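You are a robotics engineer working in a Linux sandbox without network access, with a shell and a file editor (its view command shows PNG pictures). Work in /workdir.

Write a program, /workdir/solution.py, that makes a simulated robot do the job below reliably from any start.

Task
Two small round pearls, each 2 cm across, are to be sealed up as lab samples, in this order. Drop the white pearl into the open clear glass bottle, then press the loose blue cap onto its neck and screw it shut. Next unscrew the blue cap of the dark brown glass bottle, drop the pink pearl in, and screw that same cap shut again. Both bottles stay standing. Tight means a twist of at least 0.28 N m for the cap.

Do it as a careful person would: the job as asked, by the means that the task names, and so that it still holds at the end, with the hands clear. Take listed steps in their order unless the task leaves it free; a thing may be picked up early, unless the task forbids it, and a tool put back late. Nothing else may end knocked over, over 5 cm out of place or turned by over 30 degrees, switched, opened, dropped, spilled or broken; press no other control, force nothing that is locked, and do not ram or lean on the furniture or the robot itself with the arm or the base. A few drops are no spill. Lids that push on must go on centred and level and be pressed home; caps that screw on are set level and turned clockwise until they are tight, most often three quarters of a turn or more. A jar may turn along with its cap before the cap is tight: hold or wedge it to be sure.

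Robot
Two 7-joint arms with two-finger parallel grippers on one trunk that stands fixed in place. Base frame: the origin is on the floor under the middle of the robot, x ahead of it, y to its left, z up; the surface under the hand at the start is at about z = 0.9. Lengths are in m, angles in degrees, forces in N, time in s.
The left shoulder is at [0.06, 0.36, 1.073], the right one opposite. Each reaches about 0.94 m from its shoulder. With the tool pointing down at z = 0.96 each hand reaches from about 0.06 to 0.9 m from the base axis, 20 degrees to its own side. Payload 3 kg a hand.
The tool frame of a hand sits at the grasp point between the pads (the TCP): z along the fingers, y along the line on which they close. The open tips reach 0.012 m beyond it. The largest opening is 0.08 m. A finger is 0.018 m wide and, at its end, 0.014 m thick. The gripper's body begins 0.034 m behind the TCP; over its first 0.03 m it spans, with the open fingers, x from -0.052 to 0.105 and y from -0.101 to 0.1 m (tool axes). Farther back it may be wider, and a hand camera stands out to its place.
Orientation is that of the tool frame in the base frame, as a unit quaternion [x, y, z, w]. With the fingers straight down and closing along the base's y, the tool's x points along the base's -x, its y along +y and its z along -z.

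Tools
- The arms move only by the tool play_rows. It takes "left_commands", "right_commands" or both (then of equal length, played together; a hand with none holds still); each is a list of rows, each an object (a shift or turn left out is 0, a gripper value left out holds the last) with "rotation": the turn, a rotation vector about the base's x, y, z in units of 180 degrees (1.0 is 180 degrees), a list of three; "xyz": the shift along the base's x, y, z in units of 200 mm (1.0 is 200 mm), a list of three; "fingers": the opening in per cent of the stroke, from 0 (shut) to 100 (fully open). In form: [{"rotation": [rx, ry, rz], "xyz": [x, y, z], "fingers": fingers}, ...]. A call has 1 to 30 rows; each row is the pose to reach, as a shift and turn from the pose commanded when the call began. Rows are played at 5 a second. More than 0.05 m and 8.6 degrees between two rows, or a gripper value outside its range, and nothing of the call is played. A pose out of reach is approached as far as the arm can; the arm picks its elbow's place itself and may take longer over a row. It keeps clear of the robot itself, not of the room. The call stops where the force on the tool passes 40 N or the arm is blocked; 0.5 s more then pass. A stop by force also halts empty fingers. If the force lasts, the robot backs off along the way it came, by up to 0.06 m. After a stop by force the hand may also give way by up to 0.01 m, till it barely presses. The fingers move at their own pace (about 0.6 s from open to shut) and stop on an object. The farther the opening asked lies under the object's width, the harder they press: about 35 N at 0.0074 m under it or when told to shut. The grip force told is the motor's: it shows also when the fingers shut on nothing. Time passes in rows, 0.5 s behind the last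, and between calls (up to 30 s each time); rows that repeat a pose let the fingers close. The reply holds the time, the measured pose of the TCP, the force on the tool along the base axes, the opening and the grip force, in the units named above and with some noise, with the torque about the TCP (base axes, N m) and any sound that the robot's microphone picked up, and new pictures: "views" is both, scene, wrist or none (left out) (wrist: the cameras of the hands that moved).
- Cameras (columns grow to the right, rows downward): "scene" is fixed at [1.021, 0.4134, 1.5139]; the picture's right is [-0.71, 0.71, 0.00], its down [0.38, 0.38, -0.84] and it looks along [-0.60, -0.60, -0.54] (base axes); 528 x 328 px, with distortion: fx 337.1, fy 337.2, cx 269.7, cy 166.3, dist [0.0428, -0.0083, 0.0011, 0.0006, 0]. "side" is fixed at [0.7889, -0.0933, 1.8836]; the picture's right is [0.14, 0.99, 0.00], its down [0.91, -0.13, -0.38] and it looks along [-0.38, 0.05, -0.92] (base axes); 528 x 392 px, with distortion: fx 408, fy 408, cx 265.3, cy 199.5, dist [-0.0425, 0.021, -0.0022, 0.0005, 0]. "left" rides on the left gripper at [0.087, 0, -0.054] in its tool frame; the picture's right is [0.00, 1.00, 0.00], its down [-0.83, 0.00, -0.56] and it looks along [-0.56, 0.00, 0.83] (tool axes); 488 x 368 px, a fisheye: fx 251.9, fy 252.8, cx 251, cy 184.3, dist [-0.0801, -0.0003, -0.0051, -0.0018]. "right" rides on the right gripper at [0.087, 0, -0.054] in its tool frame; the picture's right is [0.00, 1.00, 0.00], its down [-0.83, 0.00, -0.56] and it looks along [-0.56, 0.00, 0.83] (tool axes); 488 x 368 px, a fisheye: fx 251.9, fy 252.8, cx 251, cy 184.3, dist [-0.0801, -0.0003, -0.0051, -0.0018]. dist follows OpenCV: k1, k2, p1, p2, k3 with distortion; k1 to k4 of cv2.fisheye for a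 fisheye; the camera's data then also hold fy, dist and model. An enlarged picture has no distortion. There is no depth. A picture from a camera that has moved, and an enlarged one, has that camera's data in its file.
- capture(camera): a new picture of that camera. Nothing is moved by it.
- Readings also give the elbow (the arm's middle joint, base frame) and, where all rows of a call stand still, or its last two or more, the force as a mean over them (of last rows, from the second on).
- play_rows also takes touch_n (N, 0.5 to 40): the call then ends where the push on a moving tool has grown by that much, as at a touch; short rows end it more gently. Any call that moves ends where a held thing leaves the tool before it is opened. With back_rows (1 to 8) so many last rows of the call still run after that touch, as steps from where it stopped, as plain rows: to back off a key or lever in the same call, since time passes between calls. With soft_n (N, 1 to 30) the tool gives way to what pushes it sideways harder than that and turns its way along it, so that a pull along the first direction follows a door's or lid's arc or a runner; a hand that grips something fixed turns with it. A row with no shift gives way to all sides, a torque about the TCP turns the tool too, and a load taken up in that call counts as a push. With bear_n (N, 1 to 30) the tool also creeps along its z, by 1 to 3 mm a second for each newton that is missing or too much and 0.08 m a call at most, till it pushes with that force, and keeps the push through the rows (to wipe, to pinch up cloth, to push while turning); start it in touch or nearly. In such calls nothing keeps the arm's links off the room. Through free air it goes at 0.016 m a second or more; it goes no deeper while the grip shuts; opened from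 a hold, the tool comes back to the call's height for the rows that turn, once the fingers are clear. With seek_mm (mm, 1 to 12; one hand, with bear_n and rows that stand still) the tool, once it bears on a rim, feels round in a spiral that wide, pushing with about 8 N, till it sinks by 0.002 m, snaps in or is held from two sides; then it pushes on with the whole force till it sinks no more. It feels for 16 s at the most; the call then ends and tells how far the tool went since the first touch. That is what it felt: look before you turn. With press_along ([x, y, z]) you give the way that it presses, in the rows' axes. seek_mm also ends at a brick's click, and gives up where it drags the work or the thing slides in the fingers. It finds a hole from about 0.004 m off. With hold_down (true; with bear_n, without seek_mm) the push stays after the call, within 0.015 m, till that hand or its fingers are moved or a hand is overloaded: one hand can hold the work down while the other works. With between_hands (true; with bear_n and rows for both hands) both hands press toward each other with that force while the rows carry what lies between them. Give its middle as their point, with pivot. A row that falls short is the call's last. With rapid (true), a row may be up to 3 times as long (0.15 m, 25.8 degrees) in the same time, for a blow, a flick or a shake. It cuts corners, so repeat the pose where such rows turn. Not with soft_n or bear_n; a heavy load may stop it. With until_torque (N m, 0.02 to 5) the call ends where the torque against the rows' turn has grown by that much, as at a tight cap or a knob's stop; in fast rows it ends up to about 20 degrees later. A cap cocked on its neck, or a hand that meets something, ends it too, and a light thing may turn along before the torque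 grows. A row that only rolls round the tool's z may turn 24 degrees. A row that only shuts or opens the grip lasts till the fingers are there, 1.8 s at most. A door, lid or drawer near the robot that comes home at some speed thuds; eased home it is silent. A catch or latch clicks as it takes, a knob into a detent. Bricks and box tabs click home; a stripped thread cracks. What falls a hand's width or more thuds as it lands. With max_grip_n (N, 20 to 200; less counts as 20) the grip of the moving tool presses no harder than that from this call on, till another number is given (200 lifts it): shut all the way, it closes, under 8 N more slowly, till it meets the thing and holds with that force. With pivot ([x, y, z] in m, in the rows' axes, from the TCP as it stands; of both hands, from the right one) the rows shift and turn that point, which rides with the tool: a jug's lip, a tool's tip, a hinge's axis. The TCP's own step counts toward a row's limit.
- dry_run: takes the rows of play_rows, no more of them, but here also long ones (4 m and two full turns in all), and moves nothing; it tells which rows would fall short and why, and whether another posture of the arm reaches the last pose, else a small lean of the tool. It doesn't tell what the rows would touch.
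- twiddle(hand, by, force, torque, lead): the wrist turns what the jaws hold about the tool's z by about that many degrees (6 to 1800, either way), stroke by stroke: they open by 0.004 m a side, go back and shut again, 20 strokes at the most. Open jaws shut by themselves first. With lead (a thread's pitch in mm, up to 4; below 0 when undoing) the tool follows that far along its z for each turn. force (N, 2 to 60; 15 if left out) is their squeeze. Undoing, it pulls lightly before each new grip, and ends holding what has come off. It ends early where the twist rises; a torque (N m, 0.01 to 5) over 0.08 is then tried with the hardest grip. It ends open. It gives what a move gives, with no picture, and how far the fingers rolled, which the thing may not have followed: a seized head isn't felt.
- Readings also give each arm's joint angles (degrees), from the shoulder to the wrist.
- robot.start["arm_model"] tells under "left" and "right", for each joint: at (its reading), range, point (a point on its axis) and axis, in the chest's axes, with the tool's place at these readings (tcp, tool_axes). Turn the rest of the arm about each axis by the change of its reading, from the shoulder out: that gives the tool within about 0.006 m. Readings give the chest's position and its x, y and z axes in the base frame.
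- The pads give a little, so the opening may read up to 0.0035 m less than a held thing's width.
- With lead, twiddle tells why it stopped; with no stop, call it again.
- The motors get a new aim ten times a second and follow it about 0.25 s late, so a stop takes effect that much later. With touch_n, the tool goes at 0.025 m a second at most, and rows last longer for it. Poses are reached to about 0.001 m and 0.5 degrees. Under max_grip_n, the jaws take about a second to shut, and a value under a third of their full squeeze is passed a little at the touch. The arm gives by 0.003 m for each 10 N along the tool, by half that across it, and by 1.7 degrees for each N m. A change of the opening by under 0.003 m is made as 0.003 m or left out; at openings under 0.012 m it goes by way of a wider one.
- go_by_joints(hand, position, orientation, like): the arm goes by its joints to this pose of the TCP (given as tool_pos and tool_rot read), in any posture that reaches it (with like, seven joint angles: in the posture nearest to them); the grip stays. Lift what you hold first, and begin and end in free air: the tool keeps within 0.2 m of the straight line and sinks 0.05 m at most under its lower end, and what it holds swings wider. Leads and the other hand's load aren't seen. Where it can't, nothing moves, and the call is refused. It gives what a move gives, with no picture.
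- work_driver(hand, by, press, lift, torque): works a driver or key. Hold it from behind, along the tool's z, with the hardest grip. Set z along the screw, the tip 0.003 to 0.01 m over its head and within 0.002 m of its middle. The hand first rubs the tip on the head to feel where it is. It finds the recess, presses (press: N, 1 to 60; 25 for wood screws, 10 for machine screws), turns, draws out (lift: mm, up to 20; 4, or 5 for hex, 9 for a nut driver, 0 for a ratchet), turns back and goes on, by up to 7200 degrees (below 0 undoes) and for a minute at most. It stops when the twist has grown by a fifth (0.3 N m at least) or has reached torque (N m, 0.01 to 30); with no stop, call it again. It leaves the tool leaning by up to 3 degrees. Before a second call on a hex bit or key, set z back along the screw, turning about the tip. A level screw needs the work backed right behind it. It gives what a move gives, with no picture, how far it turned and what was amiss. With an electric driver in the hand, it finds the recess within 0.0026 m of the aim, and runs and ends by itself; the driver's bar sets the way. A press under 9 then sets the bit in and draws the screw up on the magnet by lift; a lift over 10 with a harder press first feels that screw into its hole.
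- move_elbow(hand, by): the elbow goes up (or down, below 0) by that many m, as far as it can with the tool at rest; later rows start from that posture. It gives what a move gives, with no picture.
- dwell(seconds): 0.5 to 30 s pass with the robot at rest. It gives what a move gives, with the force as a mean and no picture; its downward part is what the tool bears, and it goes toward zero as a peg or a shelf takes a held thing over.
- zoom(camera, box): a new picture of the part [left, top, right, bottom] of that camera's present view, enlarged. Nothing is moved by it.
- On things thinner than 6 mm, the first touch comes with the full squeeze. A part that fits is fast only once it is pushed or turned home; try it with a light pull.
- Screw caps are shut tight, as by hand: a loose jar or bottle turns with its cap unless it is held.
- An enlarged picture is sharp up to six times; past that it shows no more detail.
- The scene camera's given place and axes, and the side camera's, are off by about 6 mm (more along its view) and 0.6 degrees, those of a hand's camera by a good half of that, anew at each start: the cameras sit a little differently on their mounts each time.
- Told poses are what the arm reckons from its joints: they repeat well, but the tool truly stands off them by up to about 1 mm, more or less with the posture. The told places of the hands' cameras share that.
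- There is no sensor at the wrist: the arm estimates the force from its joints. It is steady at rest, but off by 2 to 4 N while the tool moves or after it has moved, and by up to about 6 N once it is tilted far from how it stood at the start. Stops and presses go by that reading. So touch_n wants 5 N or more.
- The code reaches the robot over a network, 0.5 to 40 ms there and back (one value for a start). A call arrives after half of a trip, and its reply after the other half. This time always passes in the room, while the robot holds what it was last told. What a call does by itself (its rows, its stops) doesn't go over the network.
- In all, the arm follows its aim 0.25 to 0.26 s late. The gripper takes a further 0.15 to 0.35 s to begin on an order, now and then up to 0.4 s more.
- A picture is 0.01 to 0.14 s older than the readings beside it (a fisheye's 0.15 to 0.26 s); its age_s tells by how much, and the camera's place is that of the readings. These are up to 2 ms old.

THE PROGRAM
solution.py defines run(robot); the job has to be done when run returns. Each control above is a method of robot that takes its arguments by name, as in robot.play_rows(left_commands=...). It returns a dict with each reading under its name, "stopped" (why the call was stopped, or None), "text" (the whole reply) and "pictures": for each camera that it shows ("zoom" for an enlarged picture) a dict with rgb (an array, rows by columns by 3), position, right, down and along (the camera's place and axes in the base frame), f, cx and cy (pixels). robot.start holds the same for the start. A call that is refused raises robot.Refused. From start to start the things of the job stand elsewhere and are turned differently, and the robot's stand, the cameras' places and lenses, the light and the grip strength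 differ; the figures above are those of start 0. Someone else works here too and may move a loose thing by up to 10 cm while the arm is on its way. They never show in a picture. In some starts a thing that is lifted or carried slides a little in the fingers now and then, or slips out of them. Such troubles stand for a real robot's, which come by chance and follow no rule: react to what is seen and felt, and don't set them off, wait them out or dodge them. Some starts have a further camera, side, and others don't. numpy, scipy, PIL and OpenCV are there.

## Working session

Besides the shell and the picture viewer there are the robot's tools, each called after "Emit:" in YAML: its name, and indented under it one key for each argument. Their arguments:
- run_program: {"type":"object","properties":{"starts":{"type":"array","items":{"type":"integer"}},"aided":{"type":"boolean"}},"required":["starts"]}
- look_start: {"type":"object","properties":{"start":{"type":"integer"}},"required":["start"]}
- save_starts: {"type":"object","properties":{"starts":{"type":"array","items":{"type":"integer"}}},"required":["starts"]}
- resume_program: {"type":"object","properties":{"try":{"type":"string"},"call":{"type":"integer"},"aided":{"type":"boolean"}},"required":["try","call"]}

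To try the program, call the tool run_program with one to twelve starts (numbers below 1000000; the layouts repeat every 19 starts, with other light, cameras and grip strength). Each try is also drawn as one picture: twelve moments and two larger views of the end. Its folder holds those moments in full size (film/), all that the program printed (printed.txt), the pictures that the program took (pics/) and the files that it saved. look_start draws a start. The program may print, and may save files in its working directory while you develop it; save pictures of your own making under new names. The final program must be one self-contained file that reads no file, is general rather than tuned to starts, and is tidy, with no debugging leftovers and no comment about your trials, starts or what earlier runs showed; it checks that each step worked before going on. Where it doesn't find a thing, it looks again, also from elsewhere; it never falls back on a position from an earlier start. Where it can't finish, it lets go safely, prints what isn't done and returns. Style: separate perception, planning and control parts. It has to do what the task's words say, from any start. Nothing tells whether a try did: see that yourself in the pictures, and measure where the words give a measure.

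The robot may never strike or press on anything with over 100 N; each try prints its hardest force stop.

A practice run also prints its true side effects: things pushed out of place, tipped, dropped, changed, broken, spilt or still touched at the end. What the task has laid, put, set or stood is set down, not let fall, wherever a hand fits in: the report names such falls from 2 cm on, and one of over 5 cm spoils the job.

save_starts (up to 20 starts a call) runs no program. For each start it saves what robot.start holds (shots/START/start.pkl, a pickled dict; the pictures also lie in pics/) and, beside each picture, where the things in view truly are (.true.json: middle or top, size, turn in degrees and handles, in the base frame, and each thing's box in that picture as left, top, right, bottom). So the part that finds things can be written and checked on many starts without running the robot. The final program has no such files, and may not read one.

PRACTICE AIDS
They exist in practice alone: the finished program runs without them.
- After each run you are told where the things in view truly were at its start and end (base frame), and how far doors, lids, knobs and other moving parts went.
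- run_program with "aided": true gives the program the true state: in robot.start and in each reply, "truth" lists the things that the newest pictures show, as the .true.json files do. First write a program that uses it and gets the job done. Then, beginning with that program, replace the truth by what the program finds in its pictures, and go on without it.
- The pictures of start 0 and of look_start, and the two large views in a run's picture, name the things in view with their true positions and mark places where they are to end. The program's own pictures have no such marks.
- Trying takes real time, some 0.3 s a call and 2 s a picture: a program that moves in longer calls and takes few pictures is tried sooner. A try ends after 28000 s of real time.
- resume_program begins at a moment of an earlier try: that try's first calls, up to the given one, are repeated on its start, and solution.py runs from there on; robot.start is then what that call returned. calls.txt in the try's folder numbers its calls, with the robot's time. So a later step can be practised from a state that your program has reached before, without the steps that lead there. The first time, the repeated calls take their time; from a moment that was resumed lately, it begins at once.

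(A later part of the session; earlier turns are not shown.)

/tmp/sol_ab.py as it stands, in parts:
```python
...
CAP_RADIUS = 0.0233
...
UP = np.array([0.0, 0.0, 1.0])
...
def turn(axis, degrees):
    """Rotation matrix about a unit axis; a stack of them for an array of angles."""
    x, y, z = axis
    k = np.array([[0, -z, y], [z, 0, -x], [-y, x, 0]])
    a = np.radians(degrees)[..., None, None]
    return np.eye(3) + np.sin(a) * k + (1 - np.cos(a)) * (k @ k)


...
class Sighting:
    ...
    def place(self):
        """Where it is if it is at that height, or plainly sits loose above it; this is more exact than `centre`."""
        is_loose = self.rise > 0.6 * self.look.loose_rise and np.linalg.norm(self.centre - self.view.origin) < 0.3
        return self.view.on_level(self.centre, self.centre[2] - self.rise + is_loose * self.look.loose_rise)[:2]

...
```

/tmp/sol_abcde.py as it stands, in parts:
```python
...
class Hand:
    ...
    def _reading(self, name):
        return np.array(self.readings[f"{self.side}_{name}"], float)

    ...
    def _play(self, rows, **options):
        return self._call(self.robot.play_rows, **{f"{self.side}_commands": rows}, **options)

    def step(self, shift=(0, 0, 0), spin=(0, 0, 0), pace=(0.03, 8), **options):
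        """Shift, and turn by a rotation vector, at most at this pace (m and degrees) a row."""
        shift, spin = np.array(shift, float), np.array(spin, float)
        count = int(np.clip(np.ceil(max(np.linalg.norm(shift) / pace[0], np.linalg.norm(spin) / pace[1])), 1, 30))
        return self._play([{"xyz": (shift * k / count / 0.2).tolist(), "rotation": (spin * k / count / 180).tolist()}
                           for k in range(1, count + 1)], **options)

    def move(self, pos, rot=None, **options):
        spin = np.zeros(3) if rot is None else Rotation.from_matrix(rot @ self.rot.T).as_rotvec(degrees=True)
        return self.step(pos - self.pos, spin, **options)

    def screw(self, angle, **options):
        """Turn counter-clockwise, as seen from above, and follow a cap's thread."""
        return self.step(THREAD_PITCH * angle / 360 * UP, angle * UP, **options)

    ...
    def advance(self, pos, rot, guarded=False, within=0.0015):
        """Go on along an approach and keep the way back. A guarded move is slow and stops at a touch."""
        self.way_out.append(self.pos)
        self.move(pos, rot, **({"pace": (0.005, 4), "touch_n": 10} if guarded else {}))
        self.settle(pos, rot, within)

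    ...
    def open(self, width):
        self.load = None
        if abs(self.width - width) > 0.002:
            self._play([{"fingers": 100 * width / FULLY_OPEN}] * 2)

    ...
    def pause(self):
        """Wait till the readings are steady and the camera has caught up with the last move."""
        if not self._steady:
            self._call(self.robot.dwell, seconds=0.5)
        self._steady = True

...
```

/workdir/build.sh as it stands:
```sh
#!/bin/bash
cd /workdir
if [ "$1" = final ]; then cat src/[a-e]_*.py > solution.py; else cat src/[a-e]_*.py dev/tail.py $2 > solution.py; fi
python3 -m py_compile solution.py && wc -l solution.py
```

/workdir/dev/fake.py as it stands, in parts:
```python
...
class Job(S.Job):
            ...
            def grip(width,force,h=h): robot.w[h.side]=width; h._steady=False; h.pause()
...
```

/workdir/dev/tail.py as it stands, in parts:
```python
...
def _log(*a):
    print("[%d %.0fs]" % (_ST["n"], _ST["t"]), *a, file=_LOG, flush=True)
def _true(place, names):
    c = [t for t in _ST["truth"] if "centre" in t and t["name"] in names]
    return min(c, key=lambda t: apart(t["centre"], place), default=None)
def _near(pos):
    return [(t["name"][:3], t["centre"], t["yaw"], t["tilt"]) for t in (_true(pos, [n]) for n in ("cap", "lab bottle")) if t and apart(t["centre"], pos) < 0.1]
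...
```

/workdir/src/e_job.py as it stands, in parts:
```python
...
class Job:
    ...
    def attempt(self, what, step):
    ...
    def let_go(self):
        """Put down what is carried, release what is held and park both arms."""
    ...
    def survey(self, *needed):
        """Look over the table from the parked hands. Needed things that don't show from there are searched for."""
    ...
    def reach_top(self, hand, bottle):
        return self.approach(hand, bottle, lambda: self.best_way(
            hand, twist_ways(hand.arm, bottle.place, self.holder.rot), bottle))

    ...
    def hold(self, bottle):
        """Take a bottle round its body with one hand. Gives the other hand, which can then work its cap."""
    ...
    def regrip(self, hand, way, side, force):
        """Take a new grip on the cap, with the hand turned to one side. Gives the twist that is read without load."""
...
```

View /workdir/runs/027_start50/film.png

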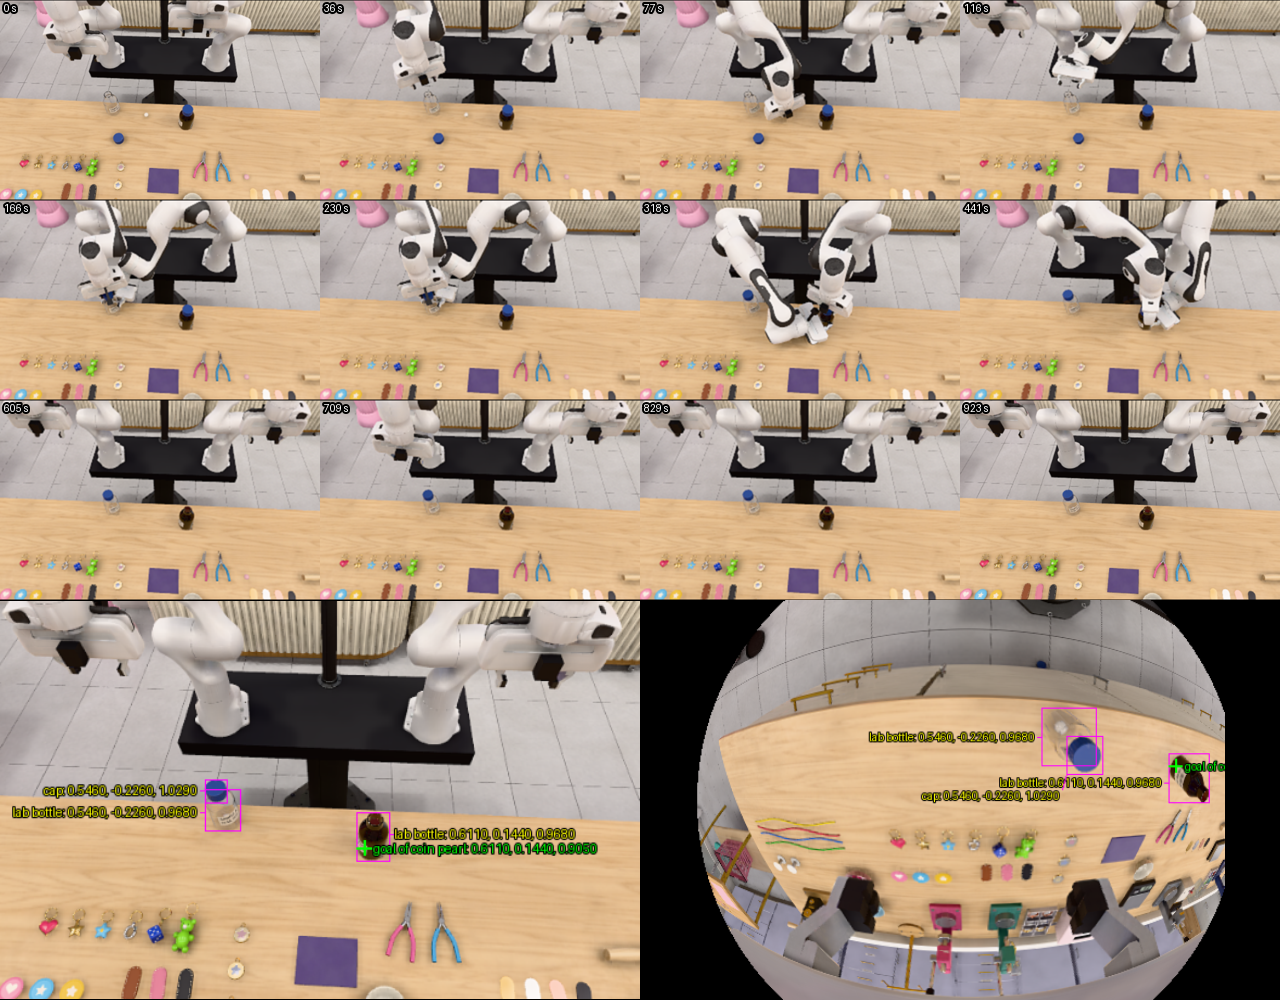

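```bash
cd /workdir && cat > dev/x_hook.py <<'EOF'
def _main(robot):
    job=Job(robot);h=job.hands[0];job.holder=job.hands[1]
    p=h.pos
    for w in (0.06,0.066,0.072,0.08):
        h.open(w);h.pause();_log("open",w,h.width,h._reading("wrist_force"),job.holder._reading("wrist_force"),_near(h.pos))
    h.move(np.array([0.5404,0.2177,1.036]),turn(UP,-70)@h.rot)
    _log("back",_near(h.pos))
    for k in range(5):
        h.grip(2*CAP_RADIUS,20);h.screw(70,pace=(0.01,6));h.open(0.08);_log("turned",_near(h.pos))
        h.move(np.array([0.5404,0.2177,1.036]),turn(UP,-70)@h.rot)
        _log("back",_near(h.pos))
EOF
./build.sh dev dev/x_hook.py
```

```text
1796 solution.py
```

Emit:
resume_program:
  try: "027_start52"
  call: 233
  aided: true

```text
start 52: the program ran to its end; ended at 381 s after 31 calls; force stops 0; side effects: lab bottle is still touched; picture: runs/028_start52/film.png
truly, at the start (base frame, m): coin pearl middle [0.672, -0.088, 0.906], turned -34.0 degrees; lab bottle top [0.542, -0.091, 0.905], turned 65.0 degrees; lab bottle middle [0.542, -0.091, 0.968], turned 65.0 degrees; lab bottle middle [0.539, 0.218, 0.968], turned 5.0 degrees; coin pearl middle [0.826, 0.34, 0.906], turned -92.0 degrees; lab bottle top [0.539, 0.218, 0.905], turned 5.0 degrees; cap middle [0.539, 0.218, 1.029], turned 5.0 degrees
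truly, at the end (base frame, m): coin pearl middle [0.546, -0.079, 0.911], turned -139.0 degrees; lab bottle top [0.542, -0.091, 0.905], turned 66.0 degrees; lab bottle middle [0.542, -0.091, 0.968], turned 66.0 degrees; lab bottle middle [0.542, 0.216, 0.973], turned -5.0 degrees; coin pearl middle [0.826, 0.34, 0.906], turned -92.0 degrees; cap middle [0.543, 0.215, 1.039], turned -155.0 degrees; cap middle [0.542, -0.091, 1.029], turned -3.0 degrees; round-nose pliers middle [0.854, 0.229, 0.905], turned -175.0 degrees; round-nose pliers moving handle middle [0.876, 0.204, 0.905], turned to 5.0 degrees (shut 0.0, open 30.0); flat-nose pliers middle [0.858, 0.147, 0.905], turned 170.0 degrees; flat-nose pliers moving handle middle [0.868, 0.119, 0.905], turned to 5.0 degrees (shut 0.0, open 30.0); blank pendant middle [0.92, 0.37, 0.901], turned 175.0 degrees; blank pendant middle [0.92, 0.42, 0.901], turned 176.0 degrees
truly, parts that move: round-nose pliers moving handle turns from 0 (shut) to 30 (open) degrees: 5 at the start, 5 to 5 on the way, 5 at the end; flat-nose pliers moving handle turns from 0 (shut) to 30 (open) degrees: 5 at the start, 5 to 5 on the way, 5 at the end
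calls 29 robot time 380.9 real 156
```

```bash
cd /workdir && cut -c1-200 runs/028*/log.txt
```

```text
[1 318s] pl l [0.5415, 0.22, 1.0364] yaw -14.5 F [6.0, 7.5, -0.7] Tz -0.18 0.61 w 0.0588 g 0.1      
[2 318s] open 0.06 0.0588 [ 5.9  7.4 -0.6] [-3.3 -4.1  1. ] [('cap', [0.538, 0.214, 1.035], -77.0, 2), ('lab', [0.539, 0.217, 0.971], 3.0, 2)]
[3 321s] pl l [0.5439, 0.2231, 1.036] yaw -14.0 F [2.3, 3.5, -1.8] Tz -0.15 0.53 w 0.0651 g 0.0      
[4 322s] open 0.066 0.0651 [ 2.3  3.5 -1.8] [-0.2 -1.6  0.6] [('cap', [0.54, 0.214, 1.034], -77.0, 3), ('lab', [0.54, 0.217, 0.971], 3.0, 3)]
[5 323s] pl l [0.5441, 0.2241, 1.0359] yaw -13.8 F [3.6, 4.5, -2.4] Tz -0.13 0.28 w 0.0713 g 0.1      
[6 324s] open 0.072 0.0713 [ 3.5  4.5 -2.4] [-2.5 -3.6  1.1] [('cap', [0.54, 0.213, 1.035], -76.0, 4), ('lab', [0.54, 0.217, 0.971], 3.0, 4)]
[7 326s] pl l [0.5457, 0.2269, 1.0352] yaw -13.7 F [4.9, 6.2, -2.3] Tz -0.13 0.41 w 0.0791 g 0.0      
[8 327s] open 0.08 0.0791 [ 4.9  6.2 -2.3] [-1.4 -3.4  0.6] [('cap', [0.54, 0.211, 1.034], -76.0, 5), ('lab', [0.54, 0.217, 0.971], 3.0, 5)]
[9 330s] pl l [0.5394, 0.2134, 1.0361] yaw -84.7 F [17.4, 13.0, -6.1] Tz -0.06 0.44 w 0.0776 g 0.2      
[9 330s] back [('cap', [0.524, 0.213, 1.037], -147.0, 10), ('lab', [0.535, 0.215, 0.975], -1.0, 10)]
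[10 332s] pl l [0.5353, 0.2108, 1.0364] yaw -84.9 F [4.7, 7.8, -0.8] Tz -0.17 0.57 w 0.0482 g 18.8 in [1 0 0] t6 y-147   {'max_grip_n': 20}   
[11 335s] pl l [0.5356, 0.2104, 1.038] yaw -15.2 F [4.8, 6.8, -0.3] Tz -0.13 0.59 w 0.0476 g 16.7 in [2 0 1] t6 y-76      
[12 338s] pl l [0.5365, 0.2126, 1.0384] yaw -15.2 F [-0.7, 1.8, -2.0] Tz -0.13 0.56 w 0.0799 g 0.0      
[12 338s] turned [('cap', [0.536, 0.214, 1.037], -77.0, 5), ('lab', [0.541, 0.215, 0.974], -4.0, 5)]
[13 340s] pl l [0.539, 0.2131, 1.0356] yaw -85.2 F [0.3, 2.7, -0.3] Tz 0.05 0.58 w 0.0799 g 0.0      
[13 340s] back [('cap', [0.536, 0.214, 1.037], -77.0, 5), ('lab', [0.541, 0.215, 0.974], -4.0, 5)]
[14 343s] pl l [0.539, 0.2132, 1.0357] yaw -84.7 F [-0.3, 2.1, 1.2] Tz 0.06 0.66 w 0.047 g 20.6 in [ 1 -1 -2] t3 y-77   {'max_grip_n': 20}   
[15 346s] pl l [0.539, 0.2136, 1.0367] yaw -15.1 F [2.6, 1.2, 0.0] Tz 0.0 0.64 w 0.0468 g 19.0 in [ 1  0 -2] t4 y-6      
[16 347s] pl l [0.5391, 0.2135, 1.0367] yaw -15.1 F [0.9, 1.2, -1.1] Tz 0.02 0.61 w 0.0798 g 0.0      
[16 347s] turned [('cap', [0.538, 0.214, 1.039], -6.0, 3), ('lab', [0.541, 0.215, 0.974], -5.0, 3)]
[17 350s] pl l [0.5399, 0.2173, 1.0358] yaw -85.2 F [0.6, -0.9, 0.2] Tz 0.11 0.55 w 0.0798 g 0.1      
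[17 350s] back [('cap', [0.538, 0.214, 1.038], -6.0, 3), ('lab', [0.541, 0.215, 0.974], -5.0, 3)]
[18 352s] pl l [0.5398, 0.2174, 1.0358] yaw -84.8 F [-2.1, -0.4, -0.8] Tz 0.1 0.5 w 0.0463 g 20.3 in [-3  0 -2] t2 y-6   {'max_grip_n': 20}   
[19 355s] pl l [0.5393, 0.2158, 1.0361] yaw -14.9 F [-4.3, -1.3, -1.0] Tz -0.02 0.56 w 0.0462 g 19.1 in [-3  0 -3] t1 y64      
[20 357s] pl l [0.5386, 0.2154, 1.0362] yaw -15.1 F [1.1, 0.0, -2.3] Tz 0.04 0.65 w 0.0799 g 0.0      
[20 357s] turned [('cap', [0.54, 0.214, 1.039], 64.0, 2), ('lab', [0.542, 0.216, 0.974], -5.0, 2)]
[21 360s] pl l [0.5415, 0.2197, 1.0358] yaw -85.1 F [0.2, 1.1, -1.0] Tz 0.07 0.57 w 0.0799 g 0.0      
[21 360s] back [('cap', [0.54, 0.214, 1.039], 64.0, 2), ('lab', [0.542, 0.216, 0.974], -5.0, 2)]
[22 362s] pl l [0.5416, 0.2198, 1.0358] yaw -85.1 F [0.0, 1.0, -1.3] Tz 0.09 0.66 w 0.0469 g 20.6 in [-6  0 -3] t1 y64   {'max_grip_n': 20}   
[23 365s] pl l [0.5397, 0.2173, 1.0365] yaw -14.9 F [-6.5, -3.5, -0.6] Tz -0.08 0.49 w 0.0469 g 20.7 in [-4  0 -3] t2 y134      
[24 368s] pl l [0.5381, 0.2159, 1.0362] yaw -14.9 F [0.1, 2.1, -0.6] Tz -0.05 0.7 w 0.0799 g 0.1      
[24 368s] turned [('cap', [0.542, 0.214, 1.039], 134.0, 1), ('lab', [0.542, 0.216, 0.973], -5.0, 1)]
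[25 370s] pl l [0.5436, 0.2217, 1.0366] yaw -85.1 F [0.7, 1.2, -1.3] Tz 0.0 0.62 w 0.0799 g 0.1      
[25 370s] back [('cap', [0.542, 0.215, 1.039], 134.0, 1), ('lab', [0.542, 0.216, 0.973], -5.0, 1)]
[26 373s] pl l [0.5433, 0.2215, 1.0367] yaw -85.1 F [-2.4, 1.2, -0.1] Tz 0.02 0.66 w 0.0459 g 19.8 in [-6 -1 -2] t1 y134   {'max_grip_n': 20}   
[27 376s] pl l [0.5412, 0.2185, 1.0371] yaw -15.1 F [-7.9, -4.7, -2.2] Tz -0.11 0.72 w 0.0459 g 19.5 in [-6 -1 -2] t2 y-156      
[28 379s] pl l [0.5388, 0.2167, 1.037] yaw -15.1 F [1.3, 2.5, -1.5] Tz -0.1 0.87 w 0.0799 g 0.0      
[28 379s] turned [('cap', [0.543, 0.215, 1.039], -155.0, 1), ('lab', [0.542, 0.216, 0.973], -5.0, 1)]
[29 381s] pl l [0.5453, 0.2222, 1.0364] yaw -85.2 F [1.0, 2.1, 0.1] Tz 0.08 0.8 w 0.0799 g 0.0      
[29 381s] back [('cap', [0.543, 0.215, 1.039], -155.0, 1), ('lab', [0.542, 0.216, 0.973], -5.0, 1)]
```

```bash
cd /workdir && for r in "026_start42 405 414" "027_start54 206 214" "027_start54 300 308" "020_start23 232 240"; do set -- $r; echo == $1; awk -F'[][ ]' -v a=$2 -v b=$3 '$2>=a && $2<=b' runs/$1/log.txt | grep " pl " | cut -c1-150; done
cat > dev/x_hook2.py <<'EOF'
def _main(robot):
    job=Job(robot);job.let_go();job.attempt("p",job.prepare)
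    rng=np.random.default_rng(int(1e4*job.brown.place[0]))
    job.survey(job.brown)
    h=job.hold(job.brown);way=job.reach_top(h,job.brown);h.advance(way.stops[-1],way.rot,guarded=True)
    held=job.holder.pos
    for k in range(3):
        job.regrip(h,way,-1,200);h.screw(70,pace=(0.01,6))
    h.open(0.06)
    def cap(): return _true(h.pos,["cap"])
    def follows(sign):
        a=cap()["yaw"];h.step((0,0,0),sign*12*UP);return abs((cap()["yaw"]-a+180)%360-180)
    side=1
    for k in range(110):
        dz=rng.choice([0,3,6,9,12]);dx=rng.uniform(-2.5,2.5);force=int(rng.choice([20,20,200]))
        rot=turn(UP,side*rng.uniform(15,35))@way.rot
        c=np.array(cap()["centre"]);pos=np.r_[way.stops[-1][:2],c[2]+dz/1000]+rot[:,0]*dx/1000
        h.move(pos,rot)
        h._play([{"fingers":0}]*3,max_grip_n=force);w=h.width
        h.move(np.r_[way.stops[-1][:2],h.pos[2]-side*0.0005]+(turn(UP,-side*50)@rot)[:,0]*dx/1000,turn(UP,-side*50)@rot,pace=(0.01,6))
        p=h.pos;f=h._reading("wrist_force")-job.holder._reading("wrist_force")
        h.open(0.06)
        shift=1000*(h.pos-p)@h.rot[:,1];df=(h._reading("wrist_force")-job.holder._reading("wrist_force"))@h.rot[:,1]
        w2=h.width
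        drag=follows(side) if abs(shift)>0.8 or w2<0.0594 else 0
        _log("CYC dz %d dx %.1f f %d side %d w %.4f shift %.1f w2 %.4f df %.1f drag %d"%(dz,dx,force,side,w,shift,w2,df,drag))
        if drag>4:
            names=list(rng.permutation(["wide","shear","down","regrip"]))*2
            for name in names:
                p=np.r_[way.stops[-1][:2],h.pos[2]]
                if name=="wide":
                    h.move(p,way.rot);h.open(0.08);h.move(p,may_stop=True);h.move(p,may_stop=True);_log("F",h._reading("wrist_force"),_near(h.pos));h.open(0.06)
                if name=="shear":
                    for s in (1,-1): h.move(p+s*0.008*h.rot[:,0],may_stop=True);_log("F",h._reading("wrist_force"),_near(h.pos))
                if name=="down":
                    h.move(p-0.008*UP,may_stop=True);_log("F",h._reading("wrist_force"),_near(h.pos))
                if name=="regrip":
                    h._play([{"fingers":0}]*3,max_grip_n=200);h.open(0.06)
                h.move(p,way.rot,may_stop=True)
                d=follows(side)
                _log("REMEDY",name,d,_near(h.pos))
                if d<4: break
            else: return
        side=-side
EOF
./build.sh dev dev/x_hook2.py
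```

```text
== 026_start42
[405 556s] pl l [0.6193, 0.3424, 1.0301] yaw -154.9 F [0.6, 0.1, 2.2] Tz 0.05 -0.14 w 0.0596 g 0.0      
[406 556s] pl l [0.6189, 0.3413, 1.0365] yaw -154.9 F [0.6, 0.7, -1.0] Tz -0.17 -0.16 w 0.0596 g 0.2      
[407 558s] pl l [0.6189, 0.3423, 1.036] yaw -119.7 F [-1.0, 0.7, -0.4] Tz -0.06 -0.15 w 0.0596 g 0.2      
[408 559s] pl l [0.6194, 0.342, 1.0362] yaw -119.9 F [-0.3, 0.3, -0.7] Tz -0.08 -0.14 w 0.0465 g 27.6 in [0 0 3] t0 y-83   {'max_grip_n': 30}   
[409 564s] pl l [0.6198, 0.3421, 1.0353] yaw 170.0 F [0.6, -1.3, 0.2] Tz -0.1 -0.24 w 0.0465 g 28.4 in [0 0 2] t0 y-153   {'until_torque': 0.35}   
[410 565s] pl l [0.6188, 0.3397, 1.0354] yaw 169.8 F [0.3, -6.4, 0.5] Tz -0.03 -0.06 w 0.0591 g 0.1      
[411 567s] pl l [0.619, 0.3454, 1.036] yaw -119.7 F [-0.5, 1.1, 0.6] Tz 0.06 -0.25 w 0.0605 g 0.2      
[412 568s] pl l [0.6193, 0.3414, 1.0361] yaw -120.3 F [0.2, 1.2, 0.2] Tz -0.1 0.0 w 0.0605 g 0.0      
[413 570s] pl l [0.6193, 0.3412, 1.0361] yaw -120.3 F [0.0, 0.7, 0.0] Tz -0.06 0.11 w 0.0468 g 27.7 in [1 0 2] t1 y-85   {'max_grip_n': 30}   
[414 574s] pl l [0.6197, 0.3419, 1.0355] yaw 170.0 F [2.1, 1.3, 0.1] Tz -0.17 -0.02 w 0.0468 g 28.1 in [0 0 3] t1 y-155   {'until_torque': 0.35}   
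== 027_start54
[206 216s] pl r [0.6224, 0.0616, 1.0349] yaw 79.6 F [0.3, 1.8, -0.3] Tz 0.21 0.0 w 0.0601 g 0.0      
[207 218s] pl r [0.623, 0.0617, 1.0355] yaw 150.2 F [0.9, 1.5, 0.4] Tz 0.18 0.0 w 0.0601 g 0.1      
[208 220s] pl r [0.6233, 0.0621, 1.0355] yaw 149.7 F [-0.9, -1.0, 0.7] Tz 0.14 -0.05 w 0.0469 g 18.0 in [1 0 2] t1 y61   {'max_grip_n': 20}   
[209 224s] pl r [0.6232, 0.0625, 1.035] yaw 79.9 F [-0.8, 0.4, 1.2] Tz 0.07 0.1 w 0.0469 g 18.0 in [ 0 -1  3] t1 y-9   {'until_torque': 0.35}   
[210 225s] pl r [0.626, 0.061, 1.0351] yaw 79.8 F [5.5, 0.5, -1.9] Tz 0.09 -0.1 w 0.0591 g 0.1      
[211 228s] pl r [0.6212, 0.0632, 1.0366] yaw 150.3 F [0.0, 1.2, 1.7] Tz -0.03 0.04 w 0.0601 g 0.0      
[212 228s] pl r [0.6219, 0.0624, 1.0359] yaw 149.7 F [0.2, 1.7, 0.7] Tz -0.02 0.15 w 0.0601 g 0.1      
[213 230s] pl r [0.6222, 0.0624, 1.036] yaw 149.7 F [0.7, 1.8, 0.7] Tz -0.07 0.08 w 0.0469 g 17.9 in [2 0 3] t1 y13   {'max_grip_n': 20}   
[214 234s] pl r [0.6218, 0.0627, 1.0351] yaw 79.4 F [1.4, 1.9, -0.7] Tz -0.02 -0.08 w 0.0469 g 17.5 in [ 1 -2  3] t1 y-57   {'until_torque': 0.35}   
== 027_start54
[300 360s] pl l [0.6878, -0.048, 1.0369] yaw -94.6 F [0.6, 0.5, 1.0] Tz 0.0 0.23 w 0.0469 g 17.5 in [0 0 3] t0 y-54      
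[301 361s] pl l [0.6879, -0.048, 1.0368] yaw -94.6 F [-0.1, 0.6, 0.6] Tz 0.02 0.23 w 0.0601 g 0.1      
[302 364s] pl l [0.688, -0.0475, 1.0363] yaw -164.6 F [-0.8, 0.7, -1.6] Tz -0.03 0.24 w 0.0601 g 0.1      
[303 366s] pl l [0.6875, -0.0484, 1.036] yaw -164.6 F [-0.8, 0.7, -1.4] Tz 0.0 0.31 w 0.0462 g 17.2 in [1 0 3] t0 y-54   {'max_grip_n': 20}   
[304 368s] pl l [0.6876, -0.0484, 1.0368] yaw -94.5 F [1.2, -0.5, -0.5] Tz 0.01 0.27 w 0.0462 g 17.2 in [0 0 3] t0 y16      
[305 370s] pl l [0.6886, -0.0481, 1.0362] yaw -94.5 F [6.5, -1.7, -1.3] Tz 0.04 0.26 w 0.0594 g 0.0      
[306 372s] pl l [0.6872, -0.0479, 1.0361] yaw -164.9 F [0.2, 0.0, -0.7] Tz 0.05 0.27 w 0.0601 g 0.1      
[307 374s] pl l [0.6866, -0.0484, 1.0359] yaw -165.1 F [1.5, -1.9, -0.7] Tz 0.03 0.48 w 0.0469 g 17.7 in [-1  0  2] t2 y9   {'max_grip_n': 20}   
[308 378s] pl l [0.687, -0.0482, 1.037] yaw -94.6 F [0.0, -0.4, -0.5] Tz -0.01 0.13 w 0.0469 g 18.3 in [-1  0  2] t1 y79      
== 020_start23
[232 326s] pl l [0.6198, 0.3446, 1.0367] yaw -125.4 F [0.5, 0.5, 0.4] Tz -0.08 -0.14 w 0.047 g 27.4 in [0 1 4] t0 y170      
[233 327s] pl l [0.6199, 0.3446, 1.0367] yaw -125.4 F [0.7, 0.0, 0.4] Tz -0.08 -0.16 w 0.0599 g 0.1      
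[234 329s] pl l [0.6199, 0.3442, 1.0362] yaw 164.9 F [0.5, 0.0, -0.9] Tz 0.11 -0.16 w 0.0599 g 0.0      
[235 331s] pl l [0.62, 0.3443, 1.0363] yaw 165.4 F [0.8, -0.7, -1.0] Tz 0.07 -0.11 w 0.0466 g 27.0 in [0 0 3] t0 y171   {'max_grip_n': 30}   
[236 334s] pl l [0.6198, 0.3443, 1.0365] yaw -124.7 F [-0.1, 0.7, -0.3] Tz 0.07 -0.15 w 0.0466 g 27.1 in [0 0 3] t0 y-119      
[237 335s] pl l [0.6198, 0.3443, 1.0364] yaw -124.7 F [0.0, 0.4, -0.3] Tz 0.07 -0.16 w 0.0596 g 0.0      
[238 337s] pl l [0.6208, 0.3436, 1.0361] yaw 164.7 F [2.3, 0.3, -0.1] Tz -0.02 -0.15 w 0.0596 g 0.0      
[239 339s] pl l [0.6209, 0.3436, 1.0361] yaw 164.6 F [2.4, 0.3, -0.1] Tz -0.01 -0.16 w 0.0455 g 27.4 in [-1  0  3] t0 y-119   {'max_grip_n': 30}   
[240 342s] pl l [0.6207, 0.3444, 1.0372] yaw -125.2 F [-0.2, 2.4, -0.7] Tz -0.06 -0.19 w 0.0455 g 27.5 in [-2  0  3] t0 y-49      
1829 solution.py
```

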